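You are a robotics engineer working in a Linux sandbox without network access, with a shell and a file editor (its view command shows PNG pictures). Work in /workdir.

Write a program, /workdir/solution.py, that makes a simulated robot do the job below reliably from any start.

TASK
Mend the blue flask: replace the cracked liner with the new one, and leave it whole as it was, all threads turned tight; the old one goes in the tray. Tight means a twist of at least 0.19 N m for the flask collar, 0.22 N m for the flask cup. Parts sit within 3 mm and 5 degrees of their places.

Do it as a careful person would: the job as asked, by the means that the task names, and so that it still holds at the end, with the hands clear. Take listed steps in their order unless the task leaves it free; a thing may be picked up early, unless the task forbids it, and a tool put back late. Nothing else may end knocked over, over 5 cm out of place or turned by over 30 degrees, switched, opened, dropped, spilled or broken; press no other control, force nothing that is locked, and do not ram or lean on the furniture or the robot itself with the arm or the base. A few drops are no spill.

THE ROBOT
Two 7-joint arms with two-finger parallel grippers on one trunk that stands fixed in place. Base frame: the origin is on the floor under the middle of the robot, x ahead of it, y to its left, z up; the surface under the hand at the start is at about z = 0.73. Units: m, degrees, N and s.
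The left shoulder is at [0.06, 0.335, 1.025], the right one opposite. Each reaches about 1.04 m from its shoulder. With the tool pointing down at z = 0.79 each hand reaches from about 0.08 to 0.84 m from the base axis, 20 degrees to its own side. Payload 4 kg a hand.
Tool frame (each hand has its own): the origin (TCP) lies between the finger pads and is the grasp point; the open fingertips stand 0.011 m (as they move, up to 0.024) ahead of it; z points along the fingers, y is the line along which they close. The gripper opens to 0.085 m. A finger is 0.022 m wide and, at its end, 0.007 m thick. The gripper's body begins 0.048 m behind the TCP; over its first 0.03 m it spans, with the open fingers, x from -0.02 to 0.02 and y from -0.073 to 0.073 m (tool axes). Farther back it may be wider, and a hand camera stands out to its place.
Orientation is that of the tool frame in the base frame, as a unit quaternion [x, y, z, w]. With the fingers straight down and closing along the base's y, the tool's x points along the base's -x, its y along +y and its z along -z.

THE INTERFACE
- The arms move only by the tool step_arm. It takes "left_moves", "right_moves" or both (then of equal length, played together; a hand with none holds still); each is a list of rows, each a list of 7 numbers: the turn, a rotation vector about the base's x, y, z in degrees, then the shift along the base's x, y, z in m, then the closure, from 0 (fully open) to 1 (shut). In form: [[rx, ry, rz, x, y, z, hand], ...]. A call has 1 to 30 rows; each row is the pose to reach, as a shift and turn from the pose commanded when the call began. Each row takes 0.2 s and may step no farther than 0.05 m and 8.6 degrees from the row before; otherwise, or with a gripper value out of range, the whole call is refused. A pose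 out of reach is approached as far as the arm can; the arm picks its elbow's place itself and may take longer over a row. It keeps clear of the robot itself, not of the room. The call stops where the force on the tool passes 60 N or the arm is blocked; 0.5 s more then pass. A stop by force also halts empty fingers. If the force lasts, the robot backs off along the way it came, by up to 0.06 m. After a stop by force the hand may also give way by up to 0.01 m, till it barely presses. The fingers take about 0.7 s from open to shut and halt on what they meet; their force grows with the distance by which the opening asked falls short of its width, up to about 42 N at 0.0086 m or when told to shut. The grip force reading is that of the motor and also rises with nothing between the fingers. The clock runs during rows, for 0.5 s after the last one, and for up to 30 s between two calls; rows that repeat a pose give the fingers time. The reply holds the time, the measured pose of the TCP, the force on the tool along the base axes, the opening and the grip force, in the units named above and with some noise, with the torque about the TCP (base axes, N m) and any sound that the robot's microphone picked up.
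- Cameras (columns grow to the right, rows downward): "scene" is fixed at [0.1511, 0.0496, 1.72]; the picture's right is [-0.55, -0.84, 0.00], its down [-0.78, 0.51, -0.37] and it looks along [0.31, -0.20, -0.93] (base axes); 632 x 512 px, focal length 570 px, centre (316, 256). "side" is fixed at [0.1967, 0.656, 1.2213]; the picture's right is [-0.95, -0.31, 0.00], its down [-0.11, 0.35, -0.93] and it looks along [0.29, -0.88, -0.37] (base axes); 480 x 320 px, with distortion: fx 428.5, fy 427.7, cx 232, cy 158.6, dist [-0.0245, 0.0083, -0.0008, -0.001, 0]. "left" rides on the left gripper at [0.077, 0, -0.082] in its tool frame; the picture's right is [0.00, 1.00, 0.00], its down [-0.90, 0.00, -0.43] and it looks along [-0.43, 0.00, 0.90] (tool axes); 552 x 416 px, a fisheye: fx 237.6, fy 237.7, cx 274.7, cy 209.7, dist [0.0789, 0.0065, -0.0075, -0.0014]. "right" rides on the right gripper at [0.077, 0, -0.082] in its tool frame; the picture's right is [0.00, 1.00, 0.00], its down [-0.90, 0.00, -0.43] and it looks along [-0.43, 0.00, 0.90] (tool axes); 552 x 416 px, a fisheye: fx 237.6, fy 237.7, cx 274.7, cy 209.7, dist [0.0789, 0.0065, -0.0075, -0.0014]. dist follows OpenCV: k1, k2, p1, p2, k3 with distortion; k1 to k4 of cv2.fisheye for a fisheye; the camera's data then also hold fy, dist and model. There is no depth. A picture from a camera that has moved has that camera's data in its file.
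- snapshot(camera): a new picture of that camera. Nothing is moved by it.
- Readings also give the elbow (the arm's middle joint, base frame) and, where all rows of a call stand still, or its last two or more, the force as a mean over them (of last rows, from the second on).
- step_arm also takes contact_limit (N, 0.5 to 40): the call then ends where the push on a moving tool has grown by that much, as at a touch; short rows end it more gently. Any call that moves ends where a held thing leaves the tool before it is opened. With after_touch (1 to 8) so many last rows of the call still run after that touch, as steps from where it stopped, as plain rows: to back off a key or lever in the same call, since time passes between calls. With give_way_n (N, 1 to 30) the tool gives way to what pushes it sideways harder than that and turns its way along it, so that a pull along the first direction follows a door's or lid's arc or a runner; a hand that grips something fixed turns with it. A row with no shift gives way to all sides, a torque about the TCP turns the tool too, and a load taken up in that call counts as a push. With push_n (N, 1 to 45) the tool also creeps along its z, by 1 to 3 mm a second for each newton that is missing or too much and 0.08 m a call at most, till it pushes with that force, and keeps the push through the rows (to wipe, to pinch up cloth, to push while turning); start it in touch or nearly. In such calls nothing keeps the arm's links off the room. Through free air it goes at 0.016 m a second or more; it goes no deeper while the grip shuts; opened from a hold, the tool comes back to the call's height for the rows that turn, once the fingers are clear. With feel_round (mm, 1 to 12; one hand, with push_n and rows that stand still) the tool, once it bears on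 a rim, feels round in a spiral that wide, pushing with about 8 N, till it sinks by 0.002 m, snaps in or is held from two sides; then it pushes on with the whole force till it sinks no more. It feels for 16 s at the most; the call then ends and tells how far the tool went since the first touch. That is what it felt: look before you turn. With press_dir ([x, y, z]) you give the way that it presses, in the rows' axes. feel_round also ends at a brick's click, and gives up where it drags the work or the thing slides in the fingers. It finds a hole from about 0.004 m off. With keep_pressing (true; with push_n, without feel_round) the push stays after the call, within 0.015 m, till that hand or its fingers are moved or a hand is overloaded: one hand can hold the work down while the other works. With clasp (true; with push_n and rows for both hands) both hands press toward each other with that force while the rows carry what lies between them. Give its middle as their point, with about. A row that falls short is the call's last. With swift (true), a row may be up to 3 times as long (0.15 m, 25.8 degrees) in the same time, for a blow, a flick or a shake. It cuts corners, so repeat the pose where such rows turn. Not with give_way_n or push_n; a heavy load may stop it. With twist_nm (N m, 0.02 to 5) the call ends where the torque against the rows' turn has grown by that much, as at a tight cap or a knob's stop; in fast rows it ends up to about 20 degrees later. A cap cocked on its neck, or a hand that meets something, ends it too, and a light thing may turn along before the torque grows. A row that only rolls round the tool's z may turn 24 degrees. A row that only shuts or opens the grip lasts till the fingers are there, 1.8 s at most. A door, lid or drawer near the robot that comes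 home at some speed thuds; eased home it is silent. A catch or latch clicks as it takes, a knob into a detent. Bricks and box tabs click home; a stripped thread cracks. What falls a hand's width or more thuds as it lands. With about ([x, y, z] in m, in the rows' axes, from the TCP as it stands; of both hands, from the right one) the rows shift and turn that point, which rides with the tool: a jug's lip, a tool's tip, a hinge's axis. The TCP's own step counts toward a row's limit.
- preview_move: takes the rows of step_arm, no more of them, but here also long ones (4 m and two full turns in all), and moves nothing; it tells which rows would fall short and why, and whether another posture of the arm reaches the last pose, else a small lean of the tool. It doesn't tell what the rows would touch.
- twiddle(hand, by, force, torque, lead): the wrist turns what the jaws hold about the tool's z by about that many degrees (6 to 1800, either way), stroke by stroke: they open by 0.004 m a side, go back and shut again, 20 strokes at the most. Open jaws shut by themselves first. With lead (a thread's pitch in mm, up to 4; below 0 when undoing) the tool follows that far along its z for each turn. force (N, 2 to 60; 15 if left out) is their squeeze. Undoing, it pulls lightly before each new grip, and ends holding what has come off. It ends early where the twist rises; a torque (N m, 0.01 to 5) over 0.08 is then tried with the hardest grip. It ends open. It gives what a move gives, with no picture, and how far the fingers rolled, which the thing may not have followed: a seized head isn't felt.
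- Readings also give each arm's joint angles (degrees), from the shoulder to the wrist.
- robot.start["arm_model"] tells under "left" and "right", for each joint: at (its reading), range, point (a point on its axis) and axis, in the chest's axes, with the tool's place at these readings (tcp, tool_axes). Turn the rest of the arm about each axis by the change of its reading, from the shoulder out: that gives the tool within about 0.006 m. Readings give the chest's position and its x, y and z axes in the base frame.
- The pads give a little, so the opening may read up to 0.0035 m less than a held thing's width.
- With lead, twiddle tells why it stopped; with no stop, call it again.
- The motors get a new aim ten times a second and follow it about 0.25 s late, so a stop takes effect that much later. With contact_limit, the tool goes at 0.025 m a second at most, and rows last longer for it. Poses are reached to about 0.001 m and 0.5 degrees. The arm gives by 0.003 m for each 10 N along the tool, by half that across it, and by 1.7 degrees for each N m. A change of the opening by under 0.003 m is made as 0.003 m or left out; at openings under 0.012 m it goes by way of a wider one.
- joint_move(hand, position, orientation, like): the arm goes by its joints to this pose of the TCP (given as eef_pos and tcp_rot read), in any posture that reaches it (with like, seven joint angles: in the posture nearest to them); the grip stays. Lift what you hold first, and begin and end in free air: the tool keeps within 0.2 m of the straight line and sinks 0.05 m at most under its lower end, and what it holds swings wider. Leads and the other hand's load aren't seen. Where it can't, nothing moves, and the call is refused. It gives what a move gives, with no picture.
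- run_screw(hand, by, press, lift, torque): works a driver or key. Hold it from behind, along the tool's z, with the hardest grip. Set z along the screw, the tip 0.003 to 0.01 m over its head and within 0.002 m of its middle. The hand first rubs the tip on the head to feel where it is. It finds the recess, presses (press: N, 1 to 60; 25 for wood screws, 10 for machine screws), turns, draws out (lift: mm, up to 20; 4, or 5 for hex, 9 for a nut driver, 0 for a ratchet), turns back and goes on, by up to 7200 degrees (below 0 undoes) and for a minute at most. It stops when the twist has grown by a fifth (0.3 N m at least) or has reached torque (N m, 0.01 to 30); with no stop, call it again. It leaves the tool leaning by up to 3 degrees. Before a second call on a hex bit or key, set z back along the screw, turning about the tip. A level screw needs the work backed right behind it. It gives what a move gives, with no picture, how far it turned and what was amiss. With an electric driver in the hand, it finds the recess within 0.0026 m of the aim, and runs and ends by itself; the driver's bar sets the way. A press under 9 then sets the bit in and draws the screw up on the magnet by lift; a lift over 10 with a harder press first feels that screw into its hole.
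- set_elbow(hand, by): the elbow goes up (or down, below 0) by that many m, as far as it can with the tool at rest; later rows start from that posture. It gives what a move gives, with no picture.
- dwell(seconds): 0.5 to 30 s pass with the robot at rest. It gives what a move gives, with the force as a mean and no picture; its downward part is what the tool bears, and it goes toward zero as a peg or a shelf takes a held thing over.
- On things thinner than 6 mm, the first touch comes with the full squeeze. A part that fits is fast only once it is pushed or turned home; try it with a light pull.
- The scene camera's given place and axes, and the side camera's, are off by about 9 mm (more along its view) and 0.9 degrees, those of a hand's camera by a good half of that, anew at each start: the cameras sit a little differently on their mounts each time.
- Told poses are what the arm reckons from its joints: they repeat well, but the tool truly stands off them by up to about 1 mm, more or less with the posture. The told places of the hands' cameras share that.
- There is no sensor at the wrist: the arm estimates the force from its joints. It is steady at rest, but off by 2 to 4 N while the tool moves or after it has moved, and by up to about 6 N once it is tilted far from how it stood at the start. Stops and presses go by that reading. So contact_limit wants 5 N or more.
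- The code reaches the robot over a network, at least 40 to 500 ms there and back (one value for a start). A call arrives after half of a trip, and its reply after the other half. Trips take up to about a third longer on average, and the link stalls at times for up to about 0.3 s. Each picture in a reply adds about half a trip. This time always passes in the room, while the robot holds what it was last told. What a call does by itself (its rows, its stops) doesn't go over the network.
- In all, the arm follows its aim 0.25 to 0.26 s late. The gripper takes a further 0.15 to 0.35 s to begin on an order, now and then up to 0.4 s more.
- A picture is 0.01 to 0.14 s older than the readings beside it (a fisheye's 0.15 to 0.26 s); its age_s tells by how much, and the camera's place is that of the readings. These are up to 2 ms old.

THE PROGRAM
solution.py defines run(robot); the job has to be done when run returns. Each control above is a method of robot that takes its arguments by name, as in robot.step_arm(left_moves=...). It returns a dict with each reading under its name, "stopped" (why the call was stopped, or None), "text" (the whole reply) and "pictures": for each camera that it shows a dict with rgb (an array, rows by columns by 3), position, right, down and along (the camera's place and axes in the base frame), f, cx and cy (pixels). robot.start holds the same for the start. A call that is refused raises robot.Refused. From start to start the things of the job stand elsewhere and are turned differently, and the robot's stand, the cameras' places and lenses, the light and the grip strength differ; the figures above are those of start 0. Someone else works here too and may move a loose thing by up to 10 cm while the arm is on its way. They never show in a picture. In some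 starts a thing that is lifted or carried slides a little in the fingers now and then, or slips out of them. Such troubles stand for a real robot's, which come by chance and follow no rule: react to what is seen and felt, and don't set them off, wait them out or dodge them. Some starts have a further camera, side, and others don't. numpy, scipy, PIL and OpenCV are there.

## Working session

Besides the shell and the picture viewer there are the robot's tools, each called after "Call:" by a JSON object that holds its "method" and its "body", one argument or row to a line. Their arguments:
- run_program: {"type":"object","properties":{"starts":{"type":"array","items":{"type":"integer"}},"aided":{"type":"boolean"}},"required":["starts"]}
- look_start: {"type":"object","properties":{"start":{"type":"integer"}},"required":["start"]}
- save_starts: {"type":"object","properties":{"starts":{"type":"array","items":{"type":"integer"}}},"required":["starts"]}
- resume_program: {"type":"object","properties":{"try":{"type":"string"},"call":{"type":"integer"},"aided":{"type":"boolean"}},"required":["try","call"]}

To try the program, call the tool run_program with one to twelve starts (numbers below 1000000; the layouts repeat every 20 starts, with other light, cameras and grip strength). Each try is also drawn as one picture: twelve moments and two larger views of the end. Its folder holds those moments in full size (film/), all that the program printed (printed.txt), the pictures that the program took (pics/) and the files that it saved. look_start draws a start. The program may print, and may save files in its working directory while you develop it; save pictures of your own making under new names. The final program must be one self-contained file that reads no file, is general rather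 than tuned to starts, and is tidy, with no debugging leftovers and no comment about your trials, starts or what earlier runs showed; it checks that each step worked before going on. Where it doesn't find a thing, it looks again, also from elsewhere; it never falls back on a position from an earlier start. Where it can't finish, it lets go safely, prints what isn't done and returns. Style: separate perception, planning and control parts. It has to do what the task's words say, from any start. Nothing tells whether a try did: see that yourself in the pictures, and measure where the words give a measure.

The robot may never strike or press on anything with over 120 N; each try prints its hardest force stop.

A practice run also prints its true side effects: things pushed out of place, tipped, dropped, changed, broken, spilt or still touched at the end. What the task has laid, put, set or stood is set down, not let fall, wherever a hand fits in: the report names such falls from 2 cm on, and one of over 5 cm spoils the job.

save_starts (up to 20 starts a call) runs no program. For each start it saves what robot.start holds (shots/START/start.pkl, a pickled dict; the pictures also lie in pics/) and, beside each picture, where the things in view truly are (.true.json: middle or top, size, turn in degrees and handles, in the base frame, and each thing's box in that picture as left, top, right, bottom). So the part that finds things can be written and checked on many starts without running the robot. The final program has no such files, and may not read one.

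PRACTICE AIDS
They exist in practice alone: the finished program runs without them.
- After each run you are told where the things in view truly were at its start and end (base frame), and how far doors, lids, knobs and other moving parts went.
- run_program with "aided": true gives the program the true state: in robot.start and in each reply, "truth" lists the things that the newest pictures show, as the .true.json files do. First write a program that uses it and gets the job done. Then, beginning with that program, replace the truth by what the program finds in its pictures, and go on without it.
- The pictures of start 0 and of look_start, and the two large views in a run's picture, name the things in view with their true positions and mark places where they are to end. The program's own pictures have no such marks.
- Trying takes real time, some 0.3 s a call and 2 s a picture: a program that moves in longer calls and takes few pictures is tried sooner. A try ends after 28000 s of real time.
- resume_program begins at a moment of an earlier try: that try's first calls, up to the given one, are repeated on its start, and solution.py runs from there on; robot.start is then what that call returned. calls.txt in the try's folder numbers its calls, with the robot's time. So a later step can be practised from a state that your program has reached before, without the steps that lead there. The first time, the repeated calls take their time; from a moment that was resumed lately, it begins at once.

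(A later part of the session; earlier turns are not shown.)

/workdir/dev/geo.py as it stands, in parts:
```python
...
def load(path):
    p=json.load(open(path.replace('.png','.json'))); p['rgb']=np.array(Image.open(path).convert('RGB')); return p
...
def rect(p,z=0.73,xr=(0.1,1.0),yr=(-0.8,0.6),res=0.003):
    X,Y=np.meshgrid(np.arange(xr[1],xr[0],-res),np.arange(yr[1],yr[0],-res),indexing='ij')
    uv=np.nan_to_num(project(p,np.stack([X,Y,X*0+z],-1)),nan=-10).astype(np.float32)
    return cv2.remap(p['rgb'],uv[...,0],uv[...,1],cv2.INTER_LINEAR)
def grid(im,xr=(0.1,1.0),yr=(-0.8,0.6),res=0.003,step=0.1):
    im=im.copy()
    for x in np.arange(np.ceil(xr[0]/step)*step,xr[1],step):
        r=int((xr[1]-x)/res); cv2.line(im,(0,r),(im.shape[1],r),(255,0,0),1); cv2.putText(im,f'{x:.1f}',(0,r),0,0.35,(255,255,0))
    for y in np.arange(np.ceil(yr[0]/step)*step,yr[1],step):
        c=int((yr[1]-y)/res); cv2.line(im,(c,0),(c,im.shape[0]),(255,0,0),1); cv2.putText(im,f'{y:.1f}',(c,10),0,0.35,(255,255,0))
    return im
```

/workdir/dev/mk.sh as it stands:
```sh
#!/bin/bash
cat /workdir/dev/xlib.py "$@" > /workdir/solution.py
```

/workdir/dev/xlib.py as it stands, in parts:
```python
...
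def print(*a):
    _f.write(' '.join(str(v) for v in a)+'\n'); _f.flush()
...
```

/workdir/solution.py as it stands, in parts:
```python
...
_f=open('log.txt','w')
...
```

```bash
cd /workdir; cat > dev/lay.py <<'E'
import json,glob,pickle,numpy as np
def truth(s):
    T={}
    for f in glob.glob(f'/workdir/shots/{s}/pics/*.true.json'):
        d=json.load(open(f))
        d=d if isinstance(d,list) else d.get('things',d)
        for t in d:
            if 'centre' in t:
                T.setdefault(t['name'],[])
                if not any(u['centre']==t['centre'] for u in T[t['name']]): T[t['name']].append(t)
    return T
if __name__=='__main__':
  for s in range(20):
    T=truth(s)
    g=lambda n:' '.join(f"({t['centre'][0]:.3f},{t['centre'][1]:.3f}|{t['yaw']:.0f})" for t in T.get(n,[]))
    st=pickle.load(open(f'/workdir/shots/{s}/start.pkl','rb'))
    print(s,'F',g('flask casing'),'N',g('new liner'),'T',g('tray'),'L',g('leaflet'), np.round(st['left_eef_pos'],2),np.round(st['right_eef_pos'],2))
E
python dev/lay.py; python - <<'E'
import sys; sys.path.insert(0,'/workdir/dev')
from geo import *
ims=[]
for s in range(20):
    a=rect(load(f'/workdir/shots/{s}/pics/000_right.png'),xr=(0.15,0.95),yr=(-0.65,0.55),res=0.003)
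    b=rect(load(f'/workdir/shots/{s}/pics/000_left.png'),xr=(0.15,0.95),yr=(-0.65,0.55),res=0.003)
    c=rect(load(f'/workdir/shots/{s}/pics/000_scene.png'),xr=(0.15,0.95),yr=(-0.65,0.55),res=0.003)
    im=grid(c,xr=(0.15,0.95),yr=(-0.65,0.55)); cv2.putText(im,str(s),(180,250),0,0.8,(0,255,255),2); ims.append(im)
W=np.vstack([np.hstack(ims[i*5:i*5+5]) for i in range(4)])
Image.fromarray(W).save('/workdir/tmp/a.png')
E
```

```text
0 F (0.593,-0.050|-63) N (0.469,0.129|-103) T (0.515,-0.290|-90) L  [0.43 0.17 1.12] [ 0.41 -0.21  1.11]
1 F (0.311,0.143|-142) N (0.428,0.115|-56) T (0.464,-0.040|83) L  [0.48 0.4  1.1 ] [ 0.37 -0.05  1.16]
2 F (0.514,0.096|-117) N (0.464,0.196|-163) T (0.415,-0.190|-90) L (0.750,0.125|-96) [0.47 0.27 1.08] [ 0.45 -0.11  1.14]
3 F (0.468,-0.076|-37) N (0.589,-0.082|-54) T (0.465,-0.290|-90) L (0.755,0.014|-88) [0.45 0.08 1.06] [ 0.42 -0.34  1.12]
4 F (0.604,0.167|-80) N (0.696,0.273|-92) T (0.477,-0.038|-168) L  [0.41 0.36 1.08] [ 0.45 -0.1   1.13]
5 F (0.453,0.132|-162) N (0.330,0.096|-113) T (0.415,-0.190|-90) L  [0.37 0.27 1.14] [ 0.37 -0.07  1.17]
6 F (0.438,0.033|-127) N (0.569,0.217|-35) T (0.565,-0.240|-90) L  [0.34 0.16 1.18] [ 0.44 -0.13  1.11]
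7 F (0.494,0.020|-11) N (0.400,0.175|-158) T  L (0.716,0.073|-91) [0.41 0.21 1.11] [ 0.36 -0.11  1.18]
8 F (0.360,0.012|-123) N (0.416,0.187|169) T (0.415,-0.190|-90) L (0.739,-0.095|-83) [0.42 0.18 1.08] [ 0.43 -0.17  1.12]
9 F (0.416,0.104|-72) N (0.551,0.118|-117) T  L  [0.38 0.26 1.12] [ 0.37 -0.07  1.16]
10 F (0.385,0.064|-71) N (0.482,0.164|-47) T  L  [0.39 0.24 1.15] [ 0.36 -0.1   1.18]
11 F (0.618,0.045|-73) N (0.496,0.075|47) T  L  [0.43 0.16 1.1 ] [ 0.36 -0.1   1.18]
12 F (0.381,0.167|-21) N (0.357,-0.024|-121) T (0.415,-0.190|-90) L (0.698,-0.044|-93) [0.46 0.29 1.1 ] [ 0.46 -0.06  1.14]
13 F (0.536,0.073|-88) N (0.437,0.057|158) T (0.477,-0.080|92) L (0.774,-0.144|-90) [0.4  0.22 1.16] [ 0.44 -0.13  1.1 ]
14 F (0.510,0.164|-94) N (0.527,0.247|124) T (0.328,0.045|18) L  [0.49 0.39 1.11] [ 0.38 -0.01  1.12]
15 F (0.373,-0.029|-73) N (0.544,0.205|-100) T (0.415,-0.190|-90) L (0.705,-0.101|-92) [0.35 0.14 1.17] [ 0.43 -0.17  1.1 ]
16 F (0.351,-0.032|-20) N (0.466,0.006|-112) T (0.415,-0.240|-90) L  [0.37 0.08 1.17] [ 0.39 -0.24  1.11]
17 F (0.594,0.086|-73) N (0.478,0.119|102) T (0.515,-0.190|-90) L  [0.41 0.2  1.11] [ 0.44 -0.15  1.09]
18 F (0.593,0.078|-109) N (0.436,0.014|150) T  L  [0.39 0.24 1.18] [ 0.35 -0.13  1.16]
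19 F (0.485,-0.036|-116) N (0.466,0.122|170) T (0.415,-0.190|-90) L (0.673,-0.087|-92) [0.36 0.1  1.17] [ 0.42 -0.19  1.08]
```

View /workdir/tmp/a.png

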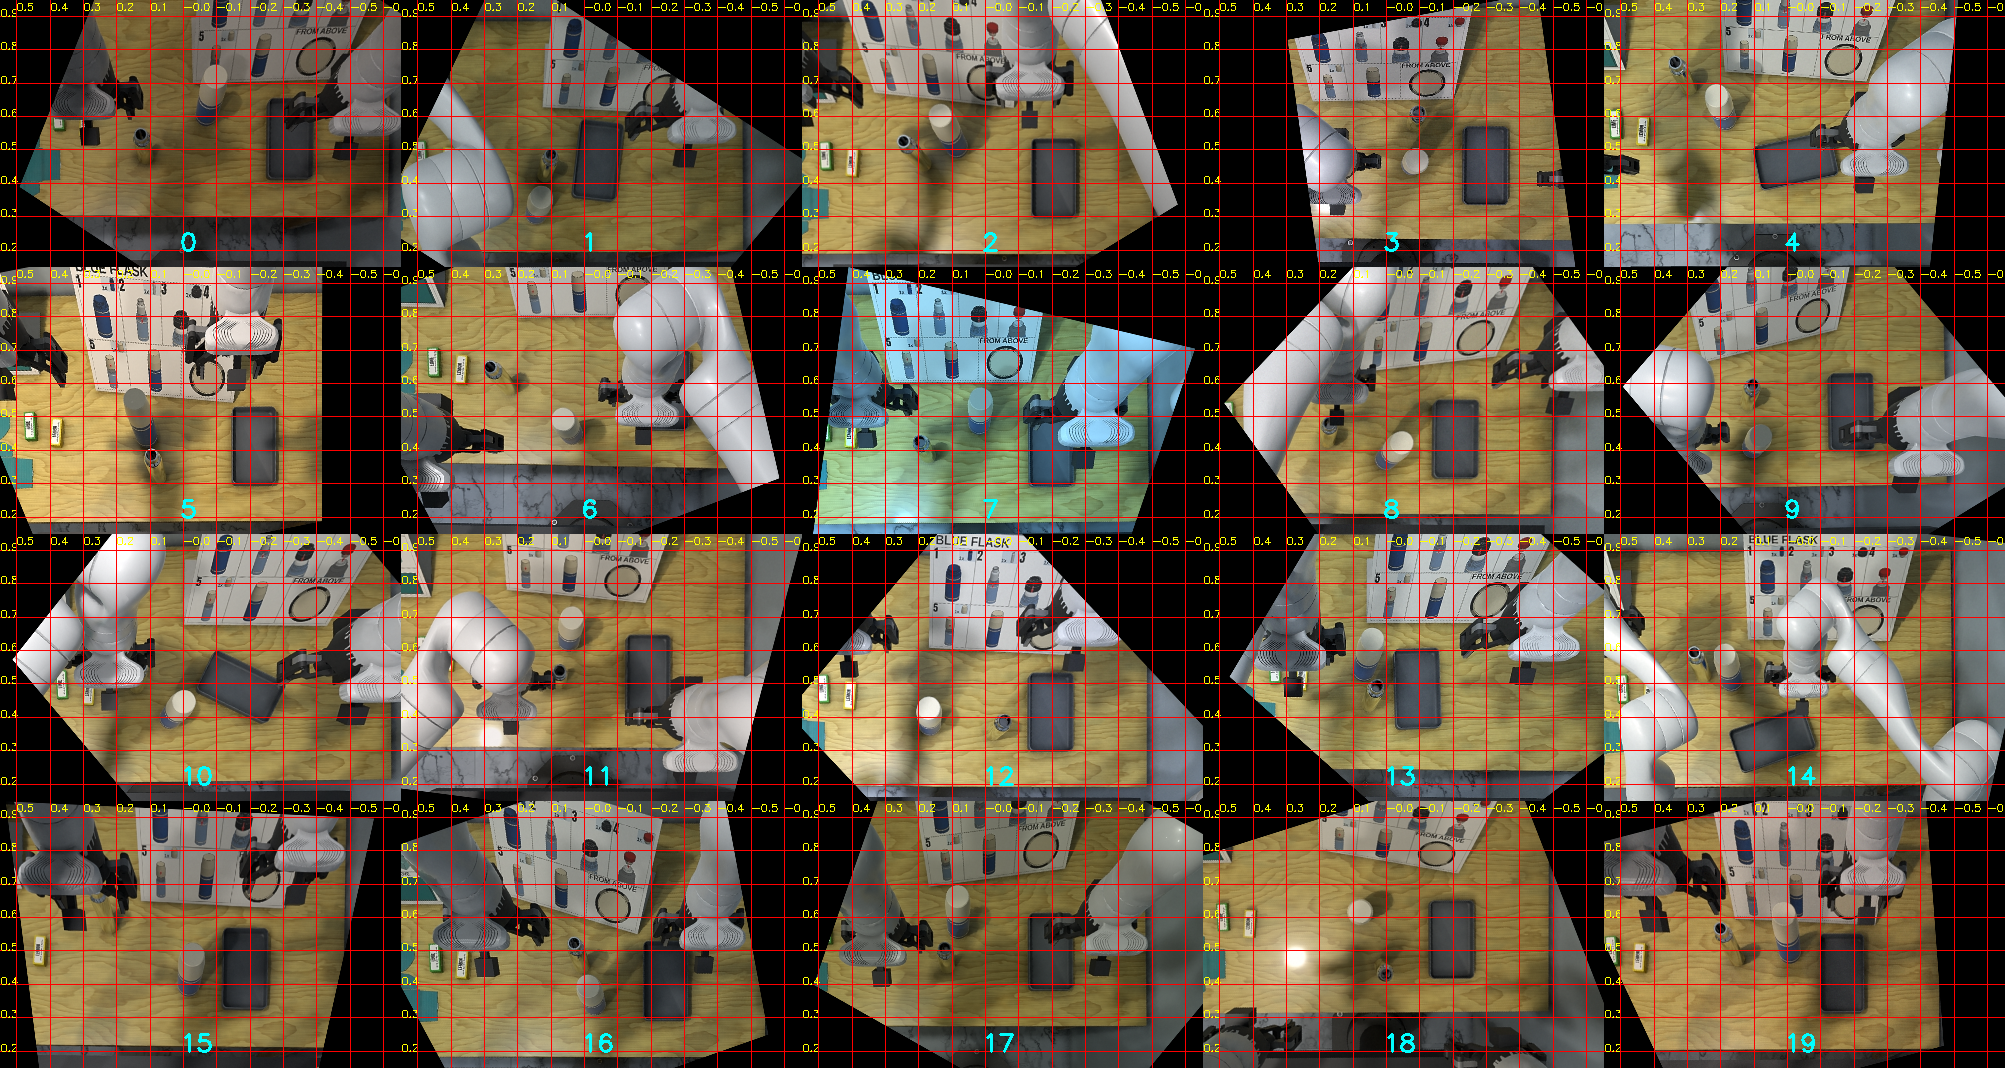

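```bash
cd /workdir; python - <<'E'
import pickle,numpy as np
np.set_printoptions(suppress=True,precision=3,linewidth=200)
for s in range(20):
    st=pickle.load(open(f'/workdir/shots/{s}/start.pkl','rb'))
    print(s,np.round(st['left_joint angles']).astype(int),np.round(st['left_elbow'],2),np.round(st['right_joint angles']).astype(int),np.round(st['right_elbow'],2),np.round(st['left_tcp_rot'],2),np.round(st['right_tcp_rot'],2),list(st['pictures'])[3:])
print(st['arm_model']); print(st.keys())
print({k:v for k,v in st['pictures']['left'].items() if k!='rgb'})
E
grep -h '"start' -r runs/010_start21/log.txt | head; for s in 21 22 25; do head -5 runs/010_start$s/log.txt; done; sed -n 1,30p runs/008_start9/log.txt
```

```text
0 [  0  14 -31  79   7  89 150] [0.16 0.34 1.43] [-32  18 -69  85  17  88 143] [ 0.16 -0.41  1.43] [0. 1. 0. 0.] [-0.  1.  0.  0.] ['side']
1 [  26   19   52   79  -15   89 -155] [0.19 0.27 1.42] [ 42  14   1  69   0  96 139] [ 0.14 -0.26  1.43] [0. 1. 0. 0.] [ 0.  1.  0. -0.] ['side']
2 [-28  22 -54  82  18  85 154] [0.19 0.41 1.42] [ 15  20 -23  68   7  94 144] [ 0.2  -0.3   1.42] [0. 1. 0. 0.] [0. 1. 0. 0.] ['side']
3 [ 19  23 -20  77   8  81 141] [0.22 0.28 1.41] [116 -31  81  87  31  97 148] [ 0.16 -0.51  1.39] [0. 1. 0. 0.] [0. 1. 0. 0.] ['side']
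4 [110 -30  82  96  29  89 150] [0.14 0.52 1.39] [ 21  20 -16  67   5  93 145] [ 0.2  -0.28  1.42] [-0.  1.  0.  0.] [0. 1. 0. 0.] ['side']
5 [  6   0  -5  88   0  91 170] [0.06 0.34 1.45] [ 38  12  -2  70   0  97 140] [ 0.13 -0.28  1.44] [0. 1. 0. 0.] [0. 1. 0. 0.] ['side']
6 [ 28   3  -4  78   0  99 149] [0.08 0.33 1.44] [  6  19 -31  76  10  88 144] [ 0.19 -0.32  1.42] [0. 1. 0. 0.] [0. 1. 0. 0.] ['side']
7 [-30  16 -64  86  14  87 146] [0.15 0.39 1.43] [ 33   8  -4  72   1 100 144] [ 0.11 -0.3   1.44] [ 0.  1. -0.  0.] [-0.  1.  0. -0.] ['side']
8 [ -1  13 -29  87   6  81 151] [0.15 0.34 1.43] [ -3  16 -37  78   9  89 147] [ 0.17 -0.34  1.43] [0. 1. 0. 0.] [-0.  1.  0.  0.] ['side']
9 [  0   2 -12  91   0  87 167] [0.07 0.34 1.44] [ 38  13  -3  71   1  96 139] [ 0.14 -0.28  1.44] [0. 1. 0. 0.] [ 0.  1.  0. -0.] ['side']
10 [-44  22 -88  81  22  97 140] [0.16 0.44 1.42] [ 37  10   0  71   0  99 142] [ 0.12 -0.29  1.44] [ 0.  1. -0.  0.] [0. 1. 0. 0.] ['side']
11 [-16  23 -61  81  20  88 136] [0.21 0.38 1.42] [ 36  10  -1  72   0  99 143] [ 0.12 -0.29  1.44] [-0.  1.  0.  0.] [-0.  1. -0.  0.] ['side']
12 [-38  23 -65  82  20  88 154] [0.18 0.43 1.42] [ 25  24 -17  60   7  97 141] [ 0.22 -0.26  1.41] [0. 1. 0. 0.] [0. 1. 0. 0.] ['side']
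13 [  1   7 -19  79   2  94 160] [0.11 0.34 1.44] [  6  19 -31  77  10  86 143] [ 0.19 -0.32  1.42] [0. 1. 0. 0.] [0. 1. 0. 0.] ['side']
14 [  35   27   71   77  -25   94 -148] [0.22 0.22 1.4 ] [ 45  19   0  70   0  91 135] [ 0.16 -0.24  1.42] [0. 1. 0. 0.] [0. 1. 0. 0.] ['side']
15 [ 27   4  -6  80   0  96 147] [0.09 0.32 1.44] [-14  19 -52  82  15  86 142] [ 0.18 -0.37  1.42] [0. 1. 0. 0.] [0. 1. 0. 0.] ['side']
16 [ 30  13 -13  69   3  98 138] [0.14 0.29 1.43] [-47  22 -87  89  22  90 140] [ 0.16 -0.45  1.42] [-0.  1.  0.  0.] [0. 1. 0. 0.] ['side']
17 [-32  24 -78  84  23  91 135] [0.19 0.43 1.41] [ -3  19 -42  81  13  85 142] [ 0.19 -0.34  1.42] [-0.  1.  0.  0.] [0. 1. 0. 0.] ['side']
18 [ -1   4 -18  78   1  98 164] [0.09 0.34 1.44] [ 33   5  -1  80   0  95 146] [ 0.1  -0.31  1.44] [0. 1. 0. 0.] [0. 1. 0. 0.] ['side']
19 [ 33   9  -5  74   1  97 142] [0.12 0.3  1.44] [-20  18 -57  87  16  83 142] [ 0.18 -0.38  1.43] [0. 1. 0. 0.] [0. 1. 0. 0.] ['side']
{'left': {'at': [32.98, 9.34, -5.09, 73.82, 0.86, 96.85, 142.17], 'range': [[-175.0, 175.0], [-126.0, 126.0], [-175.0, 175.0], [2.0, 145.0], [-175.0, 175.0], [-117.0, 117.0], [-175.0, 175.0]], 'point': [[0.06, 0.33, -0.1284], [0.0629, 0.3345, 0.0], [0.095, 0.3213, 0.2076], [0.1198, 0.2977, 0.4153], [0.2791, 0.1655, 0.4403], [0.362, 0.1008, 0.453], [0.362, 0.1007, 0.2855]], 'axis': [[0.0, 0.0, -1.0], [0.5443, 0.8389, 0.0], [0.1362, -0.0884, 0.9867], [0.6156, 0.7879, -0.0144], [0.7834, -0.6099, 0.1196], [0.6142, 0.7891, 0.0006], [0.0006, 0.0002, -1.0]], 'slides': [False, False, False, False, False, False, False], 'tcp': [0.3621, 0.1007, 0.1435], 'tool_axes': [[-1.0, 0.0012, -0.0006], [0.0012, 1.0, 0.0002], [0.0006, 0.0002, -1.0]]}, 'right': {'at': [-20.18, 18.39, -57.22, 86.9, 15.56, 82.97, 142.38], 'range': [[-175.0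, 175.0], [-126.0, 126.0], [-175.0, 175.0], [2.0, 145.0], [-175.0, 175.0], [-117.0, 117.0], [-175.0, 175.0]], 'point': [[0.06, -0.33, -0.1284], [0.0581, -0.335, 0.0], [0.1182, -0.3639, 0.1996], [0.1769, -0.3818, 0.401], [0.3374, -0.2507, 0.3778], [0.4207, -0.1865, 0.3652], [0.4212, -0.1862, 0.1977]], 'axis': [[0.0, 0.0, 1.0], [0.345, 0.9386, 0.0], [-0.2961, 0.1088, -0.9489], [-0.562, 0.7834, 0.2652], [-0.7872, -0.6051, 0.1192], [-0.6095, 0.7928, -0.0011], [-0.0033, -0.0011, 1.0]], 'slides': [False, False, False, False, False, False, False], 'tcp': [0.4216, -0.186, 0.0557], 'tool_axes': [[-1.0, 0.0011, -0.0033], [0.0011, 1.0, 0.0011], [0.0033, 0.0011, -1.0]]}}
dict_keys(['stopped', 'text', 'time_s', 'left_eef_pos', 'left_tcp_rot', 'left_wrist_force', 'left_ft_torque', 'left_finger_gap', 'left_gripper_force', 'left_joint angles', 'left_elbow', 'right_eef_pos', 'right_tcp_rot', 'right_wrist_force', 'right_ft_torque', 'right_finger_gap', 'right_gripper_force', 'right_joint angles', 'right_elbow', 'chest position', 'chest axes', 'pictures', 'arm_model'])
{'position': array([0.286, 0.101, 1.251]), 'right': array([ 0.   ,  1.   , -0.001]), 'down': array([0.902, 0.   , 0.432]), 'along': array([ 0.432, -0.001, -0.902]), 'f': 237.6, 'cx': 274.7, 'cy': 209.7, 'fy': 237.7, 'dist': array([ 0.079,  0.006, -0.007, -0.001]), 'model': 'fisheye', 'age_s': 0.183}
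start {'flask casing': ([0.311, 0.143, 0.805], 0), 'new liner': ([0.428, 0.115, 0.817], 0), 'tray': ([0.464, -0.04, 0.745], 0)}
2.3 go r p=[0.3499, -0.2204, 1.1504] yaw=-0.1 F=[1.3, 1.7, -1.8] T=[-0.2, 0.29, -0.06] gap=0.0851 gf=0.0 stop=None 
4.3 go l p=[0.3793, 0.3675, 1.1551] yaw=2.7 F=[0.2, 2.2, 0.4] T=[-0.44, 0.22, -0.05] gap=0.0592 gf=0.1 stop=None ['left hand out of reach, approached as far as the arm can: row 2 (row 2: joint 7 at its end (1 is at the shoulder); short by 0.034 m and 3.0 degrees)']
    above {'flask casing': ([0.311, 0.143, 0.805], 0), 'new liner': ([0.428, 0.115, 0.817], 0)} rel [ 0.0487 -0.2525 -0.3381]
6.1 go l p=[0.3793, 0.3676, 1.1552] yaw=2.7 F=[0.1, 2.2, 0.5] T=[-0.42, 0.2, -0.06] gap=0.0592 gf=0.0 stop=None ['left hand out of reach, approached as far as the arm can: row 1 (row 1: joint 7 at its end (1 is at the shoulder); short by 0.015 m and 1.0 degrees)']
start {'flask casing': ([0.453, 0.132, 0.805], 0), 'new liner': ([0.33, 0.096, 0.817], 0)}
1.6 go r p=[0.349, -0.2202, 1.1502] yaw=-0.0 F=[0.5, -0.3, -0.7] T=[0.0, 0.29, -0.03] gap=0.0852 gf=0.0 stop=None 
3.6 go l p=[0.3299, 0.0955, 0.9996] yaw=30.1 F=[-1.1, 1.6, 0.8] T=[-0.41, -0.07, -0.03] gap=0.0592 gf=0.0 stop=None 
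    above {'flask casing': ([0.453, 0.132, 0.805], 0), 'new liner': ([0.33, 0.096, 0.817], 0), 'tray': ([0.415, -0.19, 0.745], 0)} rel [ 0.0001  0.0005 -0.1826]
5.7 go l p=[0.3298, 0.0964, 0.9099] yaw=30.0 F=[-0.6, 0.6, 1.7] T=[-0.14, -0.03, -0.07] gap=0.0592 gf=0.2 stop=None 
317.3 grip r p=[0.4152, 0.1045, 0.8871] yaw=-159.7 F=[-0.2, 0.8, -0.2] T=[-0.19, -0.11, -0.11] gap=0.0724 gf=0.0 stop=None 
322.4 go r p=[0.4176, 0.1041, 0.8905] yaw=-0.2 F=[-1.1, 0.1, 0.5] T=[-0.07, -0.18, -0.04] gap=0.0724 gf=0.0 stop=None 
324.1 grip r p=[0.4177, 0.1047, 0.8898] yaw=-0.2 F=[-0.8, -0.2, 0.6] T=[-0.07, -0.05, 0.01] gap=0.058 gf=32.1 stop=None 
## dwell time_s: 325.7
left_eef_pos: [0.4155, 0.1042, 0.8055]
left_tcp_rot: [-0.523, 0.524, -0.475, -0.476]
left_wrist_force: [1.1, -5.4, 3.2]
left_mean force: [1.04, -6.69, 4.02]
left_ft_torque: [0.2, -0.23, -0.19]
left_finger_gap: 0.0644
left_gripper_force: 30.7
left_joint angles: [-47.6, 89.8, -46.4, 112.5, -40.0, 37.9, 157.1]
left_elbow: [0.338, 0.646, 1.0311]
right_eef_pos: [0.4177, 0.1047, 0.8898]
right_tcp_rot: [0.002, 1.0, 0.0, 0.0]
right_wrist_force: [-0.4, -1.1, 0.0]
right_mean force: [-0.56, -0.18, 0.52]
right_ft_torque: [0.04, -0.03, -0.11]
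right_finger_gap: 0.058
right_gripper_force: 31.9
right_joint angles: [20.8, 61.8, -72.6, 72.8, 57.8, 83.6, 92.2]
right_elbow: [0.4069, -0.2081, 1.2289]
chest position: [0.0, 0.0, 1.0248]
chest axes: [[1.0, 0.0, 0.0], [0.0, 1.0, 0.0], [0.0, 0.0, 1.0]]
326.7 dwell r p=[0.4177, 0.1047, 0.8898] yaw=-0.2 F=[-0.3, -1.8, -0.2] T=[0.23, -0.2, -0.1] gap=0.058 gf=31.9 stop=None 
327.8 dwell r p=[0.4177, 0.1048, 0.8898] yaw=-0.3 F=[-1.2, 0.7, -1.6] T=[-0.19, -0.33, -0.01] gap=0.058 gf=32.0 stop=None 
328.9 dwell r p=[0.4177, 0.1048, 0.8898] yaw=-0.3 F=[-0.1, 1.1, -1.0] T=[-0.13, -0.06, 0.0] gap=0.058 gf=32.1 stop=None 
329.9 dwell r p=[0.4177, 0.1047, 0.8898] yaw=-0.3 F=[-1.3, 0.4, -0.7] T=[0.04, -0.26, -0.01] gap=0.058 gf=31.6 stop=None 
330.7 turn r p=[0.4173, 0.1044, 0.8898] yaw=-2.1 F=[0.8, 1.3, -0.1] T=[-0.08, -0.14, -0.15] gap=0.058 gf=31.6 stop=None 
      left T [0.27, -0.25, -0.32] [ 0.4 -0.  -0.2]
```

```bash
mkdir -p /workdir/src && cd /workdir && cat > dev/hook.py <<'E'


# ---- development only: logs every call and reply
import json as _json
class _Spy:
    def __init__(s, r):
        s._r = r; s.start = r.start; s.Refused = r.Refused; s._f = open('calls.jsonl', 'w'); s._n = 0
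        s._log('start', {}, r.start)
    def _plain(s, v):
        if isinstance(v, dict): return {k: s._plain(x) for k, x in v.items() if k not in ('rgb', 'box')}
        if isinstance(v, (list, tuple)): return [s._plain(x) for x in v]
        if isinstance(v, np.ndarray): return v.tolist()
        if isinstance(v, np.generic): return v.item()
        return v
    def _log(s, name, k, r):
        import sys
        stack = []; f = sys._getframe(2)
        while f and f.f_code.co_name != 'run': stack.append(f.f_code.co_name); f = f.f_back
        s._f.write(_json.dumps({'n': s._n, 'call': name, 'stack': stack[::-1], 'args': s._plain(k), 'reply': s._plain(r)}) + '\n'); s._f.flush()
    def say(s, *a):
        s._f.write(_json.dumps({'n': s._n, 'call': 'say', 'text': ' '.join(str(v) for v in a)}) + '\n'); s._f.flush()
    def __getattr__(s, name):
        f = getattr(s._r, name)
        def call(**k):
            s._n += 1
            try: r = f(**k)
            except s._r.Refused as e:
                s.say('REFUSED', name, e); raise
            s._log(name, k, r); return r
        return call
_run = run
def run(robot):
    global say
    np.set_printoptions(precision=4, suppress=True, linewidth=200)
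    spy = _Spy(robot); say = spy.say
    _run(spy)
E
cat > dev/s1.py <<'E'
import numpy as np, cv2
from scipy.spatial.transform import Rotation
SHOULDER = {'left': np.array([0.06, 0.335, 1.025]), 'right': np.array([0.06, -0.335, 1.025])}
SIDE = {'left': 1, 'right': -1}
def turn(axis, deg): return Rotation.from_euler(axis, deg, degrees=True).as_matrix()
def down(yaw): return turn('z', yaw) @ np.diag([-1., 1, -1])
def bearing(h, p): return np.degrees(np.arctan2(p[1] - SHOULDER[h][1], p[0] - SHOULDER[h][0]))
def wrap(a): return (a + 180) % 360 - 180
def run(robot):
    S = dict(robot.start)
    def rot(h): return Rotation.from_quat(S[h + '_tcp_rot']).as_matrix()
    for h in SIDE:
        q = S[h + '_joint angles']
        if abs(q[0]) > 90:
            p = np.array(S[h + '_eef_pos']); R = down(bearing(h, p) + 180 - SIDE[h] * 120)
            S.update(robot.joint_move(hand=h, position=list(p + [0, 0, 0.03]), orientation=list(Rotation.from_matrix(R).as_quat()), like=[-SIDE[h] * bearing(h, p), 20, 0, 75, 0, 90, 120]))
    views = [(0.42, 0.17, 1.08, 90, 0, 0), (0.52, 0.17, 1.12, 180, 0, 0), (0.46, 0.22, 1.05, 180, 20, 0), (0.42, 0.15, 1.05, 270, 0, 0), (0.38, 0.20, 1.12, 225, 0, -20), (0.36, 0.17, 1.04, 135, -12, 12)]
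    yaw = {}
    for h in SIDE:
        a = bearing(h, S[h + '_eef_pos']) + 180 - SIDE[h] * S[h + '_joint angles'][6]
        R = rot(h); y = np.degrees(np.arctan2(-R[1, 0], -R[0, 0])); yaw[h] = a + wrap(y - a)
    for x, y, z, w, a, b in views:
        plan = {}
        for h, s in SIDE.items():
            p = np.array([x, 0.04 + s * y, z]); w1 = 180 + s * (w - 180)
            t0 = Rotation.from_matrix(down(yaw[h]).T @ rot(h)).as_rotvec(); t1 = np.radians([s * a, b, 0])
            plan[h] = (p - S[h + '_eef_pos'], yaw[h], w1, t0, t1); yaw[h] = w1
        n = int(np.ceil(max(max(np.linalg.norm(v[0]) / 0.035, (abs(v[2] - v[1]) + np.degrees(np.linalg.norm(v[4] - v[3]))) / 8) for v in plan.values())))
        f = list(np.arange(1, n + 1) / n) + [1.0]; done = 0
        while f:
            part, f = f[:20], f[20:]
            rows = {}
            for h, (d, w0, w1, t0, t1) in plan.items():
                Rs = lambda u: down(w0 + u * (w1 - w0)) @ Rotation.from_rotvec(t0 + u * (t1 - t0)).as_matrix()
                rows[h + '_moves'] = [[*Rotation.from_matrix(Rs(u) @ Rs(done).T).as_rotvec(degrees=True), *(d * (u - done)), 0.0] for u in part]
            S.update(robot.step_arm(**rows)); done = part[-1]
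        for h in SIDE: robot.snapshot(camera=h)
    robot.snapshot(camera='scene')
E
cat dev/s1.py dev/hook.py > solution.py; python -c "import solution"
```

```text
(no output)
```

Call:
{"method": "run_program", "body": {
  "starts": [100,101,102,103,104,105,106,107,108,109],
  "aided": true
}}

```text
start 100: the program ran to its end; ended at 22 s after 19 calls; force stops 0; side effects: none; picture: runs/012_start100/film.png
truly, at the start (base frame, m): flask casing middle [0.593, -0.05, 0.805], turned -63.0 degrees; new liner middle [0.469, 0.129, 0.817], turned -103.0 degrees; flask cup middle [0.593, -0.05, 0.896], turned -63.0 degrees; tray top [0.515, -0.29, 0.734], turned -90.0 degrees; tray middle [0.515, -0.29, 0.745], turned -90.0 degrees; leaflet middle [0.787, -0.216, 0.863], turned -88.0 degrees
truly, at the end (base frame, m): flask casing middle [0.593, -0.05, 0.805], turned -63.0 degrees; new liner middle [0.469, 0.129, 0.817], turned -103.0 degrees; flask cup middle [0.593, -0.05, 0.896], turned -63.0 degrees; tray top [0.515, -0.29, 0.734], turned -90.0 degrees; lemon box middle [0.565, 0.305, 0.739], turned -4.0 degrees; teal mailer right inner wall middle [0.445, 0.408, 0.731], turned to -0.0 degrees (shut 90.0, open 0.0); tray middle [0.515, -0.29, 0.745], turned -90.0 degrees; teal mailer right wall top middle [0.445, 0.435, 0.731], turned to -0.0 degrees (shut 90.0, open 0.0); teal mailer right front ear middle [0.373, 0.469, 0.731], turned to -0.0 degrees (shut 90.0, open 0.0); teal mailer right outer wall middle [0.445, 0.462, 0.731], turned to -0.0 degrees (shut 90.0, open 0.0); lime box middle [0.585, 0.385, 0.739], turned 3.0 degrees; teal mailer right back ear middle [0.517, 0.469, 0.731], turned to 0.0 degrees (shut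 90.0, open 0.0)
truly, parts that move: teal mailer right inner wall turns from 90 (shut) to 0 (open) degrees: -0 at the start, -0 to -0 on the way, -0 at the end; teal mailer right wall top turns from 90 (shut) to 0 (open) degrees: -0 at the start, -0 to -0 on the way, -0 at the end; teal mailer right outer wall turns from 90 (shut) to 0 (open) degrees: -0 at the start, -0 to -0 on the way, -0 at the end; teal mailer right front ear turns from 90 (shut) to 0 (open) degrees: -0 at the start, -0 to -0 on the way, -0 at the end; teal mailer right back ear turns from 90 (shut) to 0 (open) degrees: 0 at the start, 0 to 0 on the way, 0 at the end; teal mailer right lid wing turns from 90 (shut) to 0 (open) degrees: 0 at the start, 0 to 0 on the way, 0 at the end; teal mailer back wall turns from 90 (shut) to 0 (open) degrees: -0 at the start, -0 to -0 on the way, -0 at the end

start 101: the program ran to its end; ended at 25 s after 19 calls; force stops 0; side effects: none; picture: runs/012_start101/film.png
truly, at the start (base frame, m): flask casing middle [0.311, 0.143, 0.805], turned -142.0 degrees; new liner middle [0.428, 0.115, 0.817], turned -56.0 degrees; flask cup middle [0.311, 0.143, 0.896], turned -142.0 degrees; tray top [0.464, -0.04, 0.734], turned 83.0 degrees; tray middle [0.464, -0.04, 0.745], turned 83.0 degrees; lemon box middle [0.465, 0.405, 0.739], turned -4.0 degrees
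truly, at the end (base frame, m): flask casing middle [0.311, 0.143, 0.805], turned -142.0 degrees; new liner middle [0.428, 0.115, 0.817], turned -56.0 degrees; flask cup middle [0.311, 0.143, 0.896], turned -142.0 degrees; tray top [0.464, -0.04, 0.734], turned 83.0 degrees; tray middle [0.464, -0.04, 0.745], turned 83.0 degrees; lemon box middle [0.465, 0.405, 0.739], turned -4.0 degrees; leaflet middle [0.717, -0.093, 0.863], turned -93.0 degrees; lime box middle [0.485, 0.485, 0.739], turned 3.0 degrees; teal mailer right inner wall middle [0.345, 0.508, 0.731], turned to -0.0 degrees (shut 90.0, open 0.0); teal mailer right wall top middle [0.345, 0.535, 0.731], turned to -0.0 degrees (shut 90.0, open 0.0)
truly, parts that move: teal mailer right inner wall turns from 90 (shut) to 0 (open) degrees: -0 at the start, -0 to -0 on the way, -0 at the end; teal mailer right wall top turns from 90 (shut) to 0 (open) degrees: -0 at the start, -0 to -0 on the way, -0 at the end; teal mailer right back ear turns from 90 (shut) to 0 (open) degrees: 0 at the start, 0 to 0 on the way, 0 at the end

start 102: the program ran to its end; ended at 35 s after 20 calls; force stops 0; side effects: none; picture: runs/012_start102/film.png
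truly, at the start (base frame, m): flask casing middle [0.514, 0.096, 0.805], turned -117.0 degrees; new liner middle [0.464, 0.196, 0.817], turned -163.0 degrees; flask cup middle [0.514, 0.096, 0.896], turned -117.0 degrees; tray top [0.415, -0.19, 0.734], turned -90.0 degrees; tray middle [0.415, -0.19, 0.745], turned -90.0 degrees
truly, at the end (base frame, m): flask casing middle [0.514, 0.096, 0.805], turned -117.0 degrees; new liner middle [0.464, 0.196, 0.817], turned -163.0 degrees; flask cup middle [0.514, 0.096, 0.896], turned -117.0 degrees; tray top [0.415, -0.19, 0.734], turned -90.0 degrees; tray middle [0.415, -0.19, 0.745], turned -90.0 degrees; lemon box middle [0.465, 0.405, 0.739], turned -4.0 degrees; lime box middle [0.485, 0.485, 0.739], turned 3.0 degrees; teal mailer right inner wall middle [0.345, 0.508, 0.731], turned to -0.0 degrees (shut 90.0, open 0.0); teal mailer right wall top middle [0.345, 0.535, 0.731], turned to -0.0 degrees (shut 90.0, open 0.0)
truly, parts that move: teal mailer right inner wall turns from 90 (shut) to 0 (open) degrees: -0 at the start, -0 to -0 on the way, -0 at the end; teal mailer right wall top turns from 90 (shut) to 0 (open) degrees: -0 at the start, -0 to -0 on the way, -0 at the end; teal mailer right back ear turns from 90 (shut) to 0 (open) degrees: 0 at the start, 0 to 0 on the way, 0 at the end

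start 103: the program ran to its end; ended at 32 s after 20 calls; force stops 0; side effects: none; picture: runs/012_start103/film.png
truly, at the start (base frame, m): flask casing middle [0.468, -0.076, 0.805], turned -37.0 degrees; new liner middle [0.589, -0.082, 0.817], turned -54.0 degrees; flask cup middle [0.468, -0.076, 0.896], turned -37.0 degrees; tray top [0.465, -0.29, 0.734], turned -90.0 degrees; tray middle [0.465, -0.29, 0.745], turned -90.0 degrees
truly, at the end (base frame, m): flask casing middle [0.468, -0.076, 0.805], turned -37.0 degrees; new liner middle [0.589, -0.082, 0.817], turned -54.0 degrees; flask cup middle [0.468, -0.076, 0.896], turned -37.0 degrees; tray top [0.465, -0.29, 0.734], turned -90.0 degrees; lemon box middle [0.515, 0.305, 0.739], turned -4.0 degrees; tray middle [0.465, -0.29, 0.745], turned -90.0 degrees; teal mailer right inner wall middle [0.395, 0.408, 0.731], turned to -0.0 degrees (shut 90.0, open 0.0); teal mailer right wall top middle [0.395, 0.435, 0.731], turned to -0.0 degrees (shut 90.0, open 0.0); lime box middle [0.535, 0.385, 0.739], turned 3.0 degrees; teal mailer right outer wall middle [0.395, 0.462, 0.731], turned to -0.0 degrees (shut 90.0, open 0.0); teal mailer right front ear middle [0.323, 0.469, 0.731], turned to -0.0 degrees (shut 90.0, open 0.0); teal mailer right back ear middle [0.467, 0.469, 0.731], turned to 0.0 degrees (shut 90.0, open 0.0); teal mailer right lid wing middle [0.543, 0.477, 0.731], turned to 0.0 degrees (shut 90.0, open 0.0)
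truly, parts that move: teal mailer right inner wall turns from 90 (shut) to 0 (open) degrees: -0 at the start, -0 to -0 on the way, -0 at the end; teal mailer right wall top turns from 90 (shut) to 0 (open) degrees: -0 at the start, -0 to -0 on the way, -0 at the end; teal mailer right outer wall turns from 90 (shut) to 0 (open) degrees: -0 at the start, -0 to -0 on the way, -0 at the end; teal mailer right back ear turns from 90 (shut) to 0 (open) degrees: 0 at the start, 0 to 0 on the way, 0 at the end; teal mailer right front ear turns from 90 (shut) to 0 (open) degrees: -0 at the start, -0 to -0 on the way, -0 at the end; teal mailer right lid wing turns from 90 (shut) to 0 (open) degrees: 0 at the start, 0 to 0 on the way, 0 at the end; teal mailer back wall turns from 90 (shut) to 0 (open) degrees: -0 at the start, -0 to -0 on the way, -0 at the end

start 104: the program ran to its end; ended at 20 s after 19 calls; force stops 0; side effects: none; picture: runs/012_start104/film.png
truly, at the start (base frame, m): flask casing middle [0.604, 0.167, 0.805], turned -80.0 degrees; new liner middle [0.696, 0.273, 0.817], turned -92.0 degrees; flask cup middle [0.604, 0.167, 0.896], turned -80.0 degrees; tray top [0.477, -0.038, 0.734], turned -168.0 degrees; tray middle [0.477, -0.038, 0.745], turned -168.0 degrees
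truly, at the end (base frame, m): flask casing middle [0.604, 0.167, 0.805], turned -80.0 degrees; new liner middle [0.696, 0.273, 0.817], turned -92.0 degrees; flask cup middle [0.604, 0.167, 0.896], turned -80.0 degrees; tray top [0.477, -0.038, 0.734], turned -168.0 degrees; tray middle [0.477, -0.038, 0.745], turned -168.0 degrees; lemon box middle [0.565, 0.405, 0.739], turned -4.0 degrees; teal mailer right inner wall middle [0.445, 0.508, 0.731], turned to -0.0 degrees (shut 90.0, open 0.0)
truly, parts that move: teal mailer right inner wall turns from 90 (shut) to 0 (open) degrees: -0 at the start, -0 to -0 on the way, -0 at the end; teal mailer right wall top turns from 90 (shut) to 0 (open) degrees: -0 at the start, -0 to -0 on the way, -0 at the end; teal mailer right outer wall turns from 90 (shut) to 0 (open) degrees: -0 at the start, -0 to -0 on the way, -0 at the end; teal mailer right back ear turns from 90 (shut) to 0 (open) degrees: 0 at the start, 0 to 0 on the way, 0 at the end

start 105: the program ran to its end; ended at 31 s after 20 calls; force stops 0; side effects: none; picture: runs/012_start105/film.png
truly, at the start (base frame, m): flask casing middle [0.453, 0.132, 0.805], turned -162.0 degrees; new liner middle [0.33, 0.096, 0.817], turned -113.0 degrees; flask cup middle [0.453, 0.132, 0.896], turned -162.0 degrees; tray top [0.415, -0.19, 0.734], turned -90.0 degrees; lemon box middle [0.465, 0.405, 0.739], turned -4.0 degrees; lime box middle [0.485, 0.485, 0.739], turned 3.0 degrees; tray middle [0.415, -0.19, 0.745], turned -90.0 degrees; teal mailer right inner wall middle [0.345, 0.508, 0.731], turned to -0.0 degrees (shut 90.0, open 0.0)
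truly, at the end (base frame, m): flask casing middle [0.453, 0.132, 0.805], turned -162.0 degrees; new liner middle [0.33, 0.096, 0.817], turned -113.0 degrees; flask cup middle [0.453, 0.132, 0.896], turned -162.0 degrees; tray top [0.415, -0.19, 0.734], turned -90.0 degrees; tray middle [0.415, -0.19, 0.745], turned -90.0 degrees; lemon box middle [0.465, 0.405, 0.739], turned -4.0 degrees; leaflet middle [0.672, 0.068, 0.863], turned -96.0 degrees; lime box middle [0.485, 0.485, 0.739], turned 3.0 degrees; teal mailer right inner wall middle [0.345, 0.508, 0.731], turned to -0.0 degrees (shut 90.0, open 0.0); teal mailer right wall top middle [0.345, 0.535, 0.731], turned to -0.0 degrees (shut 90.0, open 0.0)
truly, parts that move: teal mailer right inner wall turns from 90 (shut) to 0 (open) degrees: -0 at the start, -0 to -0 on the way, -0 at the end; teal mailer right wall top turns from 90 (shut) to 0 (open) degrees: -0 at the start, -0 to -0 on the way, -0 at the end; teal mailer right back ear turns from 90 (shut) to 0 (open) degrees: 0 at the start, 0 to 0 on the way, 0 at the end

start 106: the program ran to its end; ended at 29 s after 19 calls; force stops 0; side effects: none; picture: runs/012_start106/film.png
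truly, at the start (base frame, m): flask casing middle [0.438, 0.033, 0.805], turned -127.0 degrees; new liner middle [0.569, 0.217, 0.817], turned -35.0 degrees; flask cup middle [0.438, 0.033, 0.896], turned -127.0 degrees; tray top [0.565, -0.24, 0.734], turned -90.0 degrees; tray middle [0.565, -0.24, 0.745], turned -90.0 degrees; lemon box middle [0.615, 0.355, 0.739], turned -4.0 degrees; teal mailer right inner wall middle [0.495, 0.458, 0.731], turned to -0.0 degrees (shut 90.0, open 0.0)
truly, at the end (base frame, m): flask casing middle [0.438, 0.033, 0.805], turned -127.0 degrees; new liner middle [0.569, 0.217, 0.817], turned -35.0 degrees; flask cup middle [0.438, 0.033, 0.896], turned -127.0 degrees; tray top [0.565, -0.24, 0.734], turned -90.0 degrees; tray middle [0.565, -0.24, 0.745], turned -90.0 degrees; teal mailer right inner wall middle [0.495, 0.458, 0.731], turned to -0.0 degrees (shut 90.0, open 0.0); lemon box middle [0.615, 0.355, 0.739], turned -4.0 degrees; teal mailer right wall top middle [0.495, 0.485, 0.731], turned to -0.0 degrees (shut 90.0, open 0.0); teal mailer right front ear middle [0.423, 0.519, 0.731], turned to -0.0 degrees (shut 90.0, open 0.0)
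truly, parts that move: teal mailer right inner wall turns from 90 (shut) to 0 (open) degrees: -0 at the start, -0 to -0 on the way, -0 at the end; teal mailer right wall top turns from 90 (shut) to 0 (open) degrees: -0 at the start, -0 to -0 on the way, -0 at the end; teal mailer right outer wall turns from 90 (shut) to 0 (open) degrees: -0 at the start, -0 to -0 on the way, -0 at the end; teal mailer right front ear turns from 90 (shut) to 0 (open) degrees: -0 at the start, -0 to -0 on the way, -0 at the end; teal mailer right back ear turns from 90 (shut) to 0 (open) degrees: 0 at the start, 0 to 0 on the way, 0 at the end

start 107: the program ran to its end; ended at 26 s after 19 calls; force stops 0; side effects: none; picture: runs/012_start107/film.png
truly, at the start (base frame, m): flask casing middle [0.494, 0.02, 0.805], turned -12.0 degrees; new liner middle [0.4, 0.175, 0.817], turned -158.0 degrees; flask cup middle [0.494, 0.02, 0.896], turned -12.0 degrees; tray top [0.415, -0.19, 0.734], turned -90.0 degrees; leaflet middle [0.716, 0.073, 0.863], turned -91.0 degrees
truly, at the end (base frame, m): flask casing middle [0.494, 0.02, 0.805], turned -12.0 degrees; new liner middle [0.4, 0.175, 0.817], turned -158.0 degrees; flask cup middle [0.494, 0.02, 0.896], turned -12.0 degrees; tray top [0.415, -0.19, 0.734], turned -90.0 degrees; tray middle [0.415, -0.19, 0.745], turned -90.0 degrees; lemon box middle [0.465, 0.405, 0.739], turned -4.0 degrees; lime box middle [0.485, 0.485, 0.739], turned 3.0 degrees; teal mailer right inner wall middle [0.345, 0.508, 0.731], turned to -0.0 degrees (shut 90.0, open 0.0); leaflet middle [0.716, 0.073, 0.863], turned -91.0 degrees; teal mailer right wall top middle [0.345, 0.535, 0.731], turned to -0.0 degrees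 (shut 90.0, open 0.0)
truly, parts that move: teal mailer right inner wall turns from 90 (shut) to 0 (open) degrees: -0 at the start, -0 to -0 on the way, -0 at the end; teal mailer right wall top turns from 90 (shut) to 0 (open) degrees: -0 at the start, -0 to -0 on the way, -0 at the end; teal mailer right back ear turns from 90 (shut) to 0 (open) degrees: 0 at the start, 0 to 0 on the way, 0 at the end

start 108: the program ran to its end; ended at 24 s after 19 calls; force stops 0; side effects: none; picture: runs/012_start108/film.png
truly, at the start (base frame, m): flask casing middle [0.36, 0.012, 0.805], turned -123.0 degrees; new liner middle [0.416, 0.187, 0.817], turned 169.0 degrees; flask cup middle [0.36, 0.012, 0.896], turned -123.0 degrees; tray top [0.415, -0.19, 0.734], turned -90.0 degrees; tray middle [0.415, -0.19, 0.745], turned -90.0 degrees; leaflet middle [0.739, -0.095, 0.863], turned -83.0 degrees; lemon box middle [0.465, 0.405, 0.739], turned -4.0 degrees
truly, at the end (base frame, m): flask casing middle [0.36, 0.012, 0.805], turned -123.0 degrees; new liner middle [0.416, 0.187, 0.817], turned 169.0 degrees; flask cup middle [0.36, 0.012, 0.896], turned -123.0 degrees; tray top [0.415, -0.19, 0.734], turned -90.0 degrees; tray middle [0.415, -0.19, 0.745], turned -90.0 degrees; lemon box middle [0.465, 0.405, 0.739], turned -4.0 degrees; lime box middle [0.485, 0.485, 0.739], turned 3.0 degrees; teal mailer right inner wall middle [0.345, 0.508, 0.731], turned to -0.0 degrees (shut 90.0, open 0.0); leaflet middle [0.739, -0.095, 0.863], turned -83.0 degrees; teal mailer right wall top middle [0.345, 0.535, 0.731], turned to -0.0 degrees (shut 90.0, open 0.0)
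truly, parts that move: teal mailer right inner wall turns from 90 (shut) to 0 (open) degrees: -0 at the start, -0 to -0 on the way, -0 at the end; teal mailer right wall top turns from 90 (shut) to 0 (open) degrees: -0 at the start, -0 to -0 on the way, -0 at the end; teal mailer right back ear turns from 90 (shut) to 0 (open) degrees: 0 at the start, 0 to 0 on the way, 0 at the end

start 109: the program ran to its end; ended at 25 s after 20 calls; force stops 0; side effects: none; picture: runs/012_start109/film.png
truly, at the start (base frame, m): flask casing middle [0.416, 0.104, 0.805], turned -72.0 degrees; new liner middle [0.551, 0.118, 0.817], turned -117.0 degrees; flask cup middle [0.416, 0.104, 0.896], turned -72.0 degrees; tray top [0.515, -0.19, 0.734], turned -90.0 degrees
truly, at the end (base frame, m): flask casing middle [0.416, 0.104, 0.805], turned -72.0 degrees; new liner middle [0.551, 0.118, 0.817], turned -117.0 degrees; flask cup middle [0.416, 0.104, 0.896], turned -72.0 degrees; tray top [0.515, -0.19, 0.734], turned -90.0 degrees; tray middle [0.515, -0.19, 0.745], turned -90.0 degrees; lemon box middle [0.565, 0.405, 0.739], turned -4.0 degrees; teal mailer right inner wall middle [0.445, 0.508, 0.731], turned to -0.0 degrees (shut 90.0, open 0.0)
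truly, parts that move: teal mailer right inner wall turns from 90 (shut) to 0 (open) degrees: -0 at the start, -0 to -0 on the way, -0 at the end; teal mailer right wall top turns from 90 (shut) to 0 (open) degrees: -0 at the start, -0 to -0 on the way, -0 at the end; teal mailer right outer wall turns from 90 (shut) to 0 (open) degrees: -0 at the start, -0 to -0 on the way, -0 at the end; teal mailer right back ear turns from 90 (shut) to 0 (open) degrees: 0 at the start, 0 to 0 on the way, 0 at the end
```

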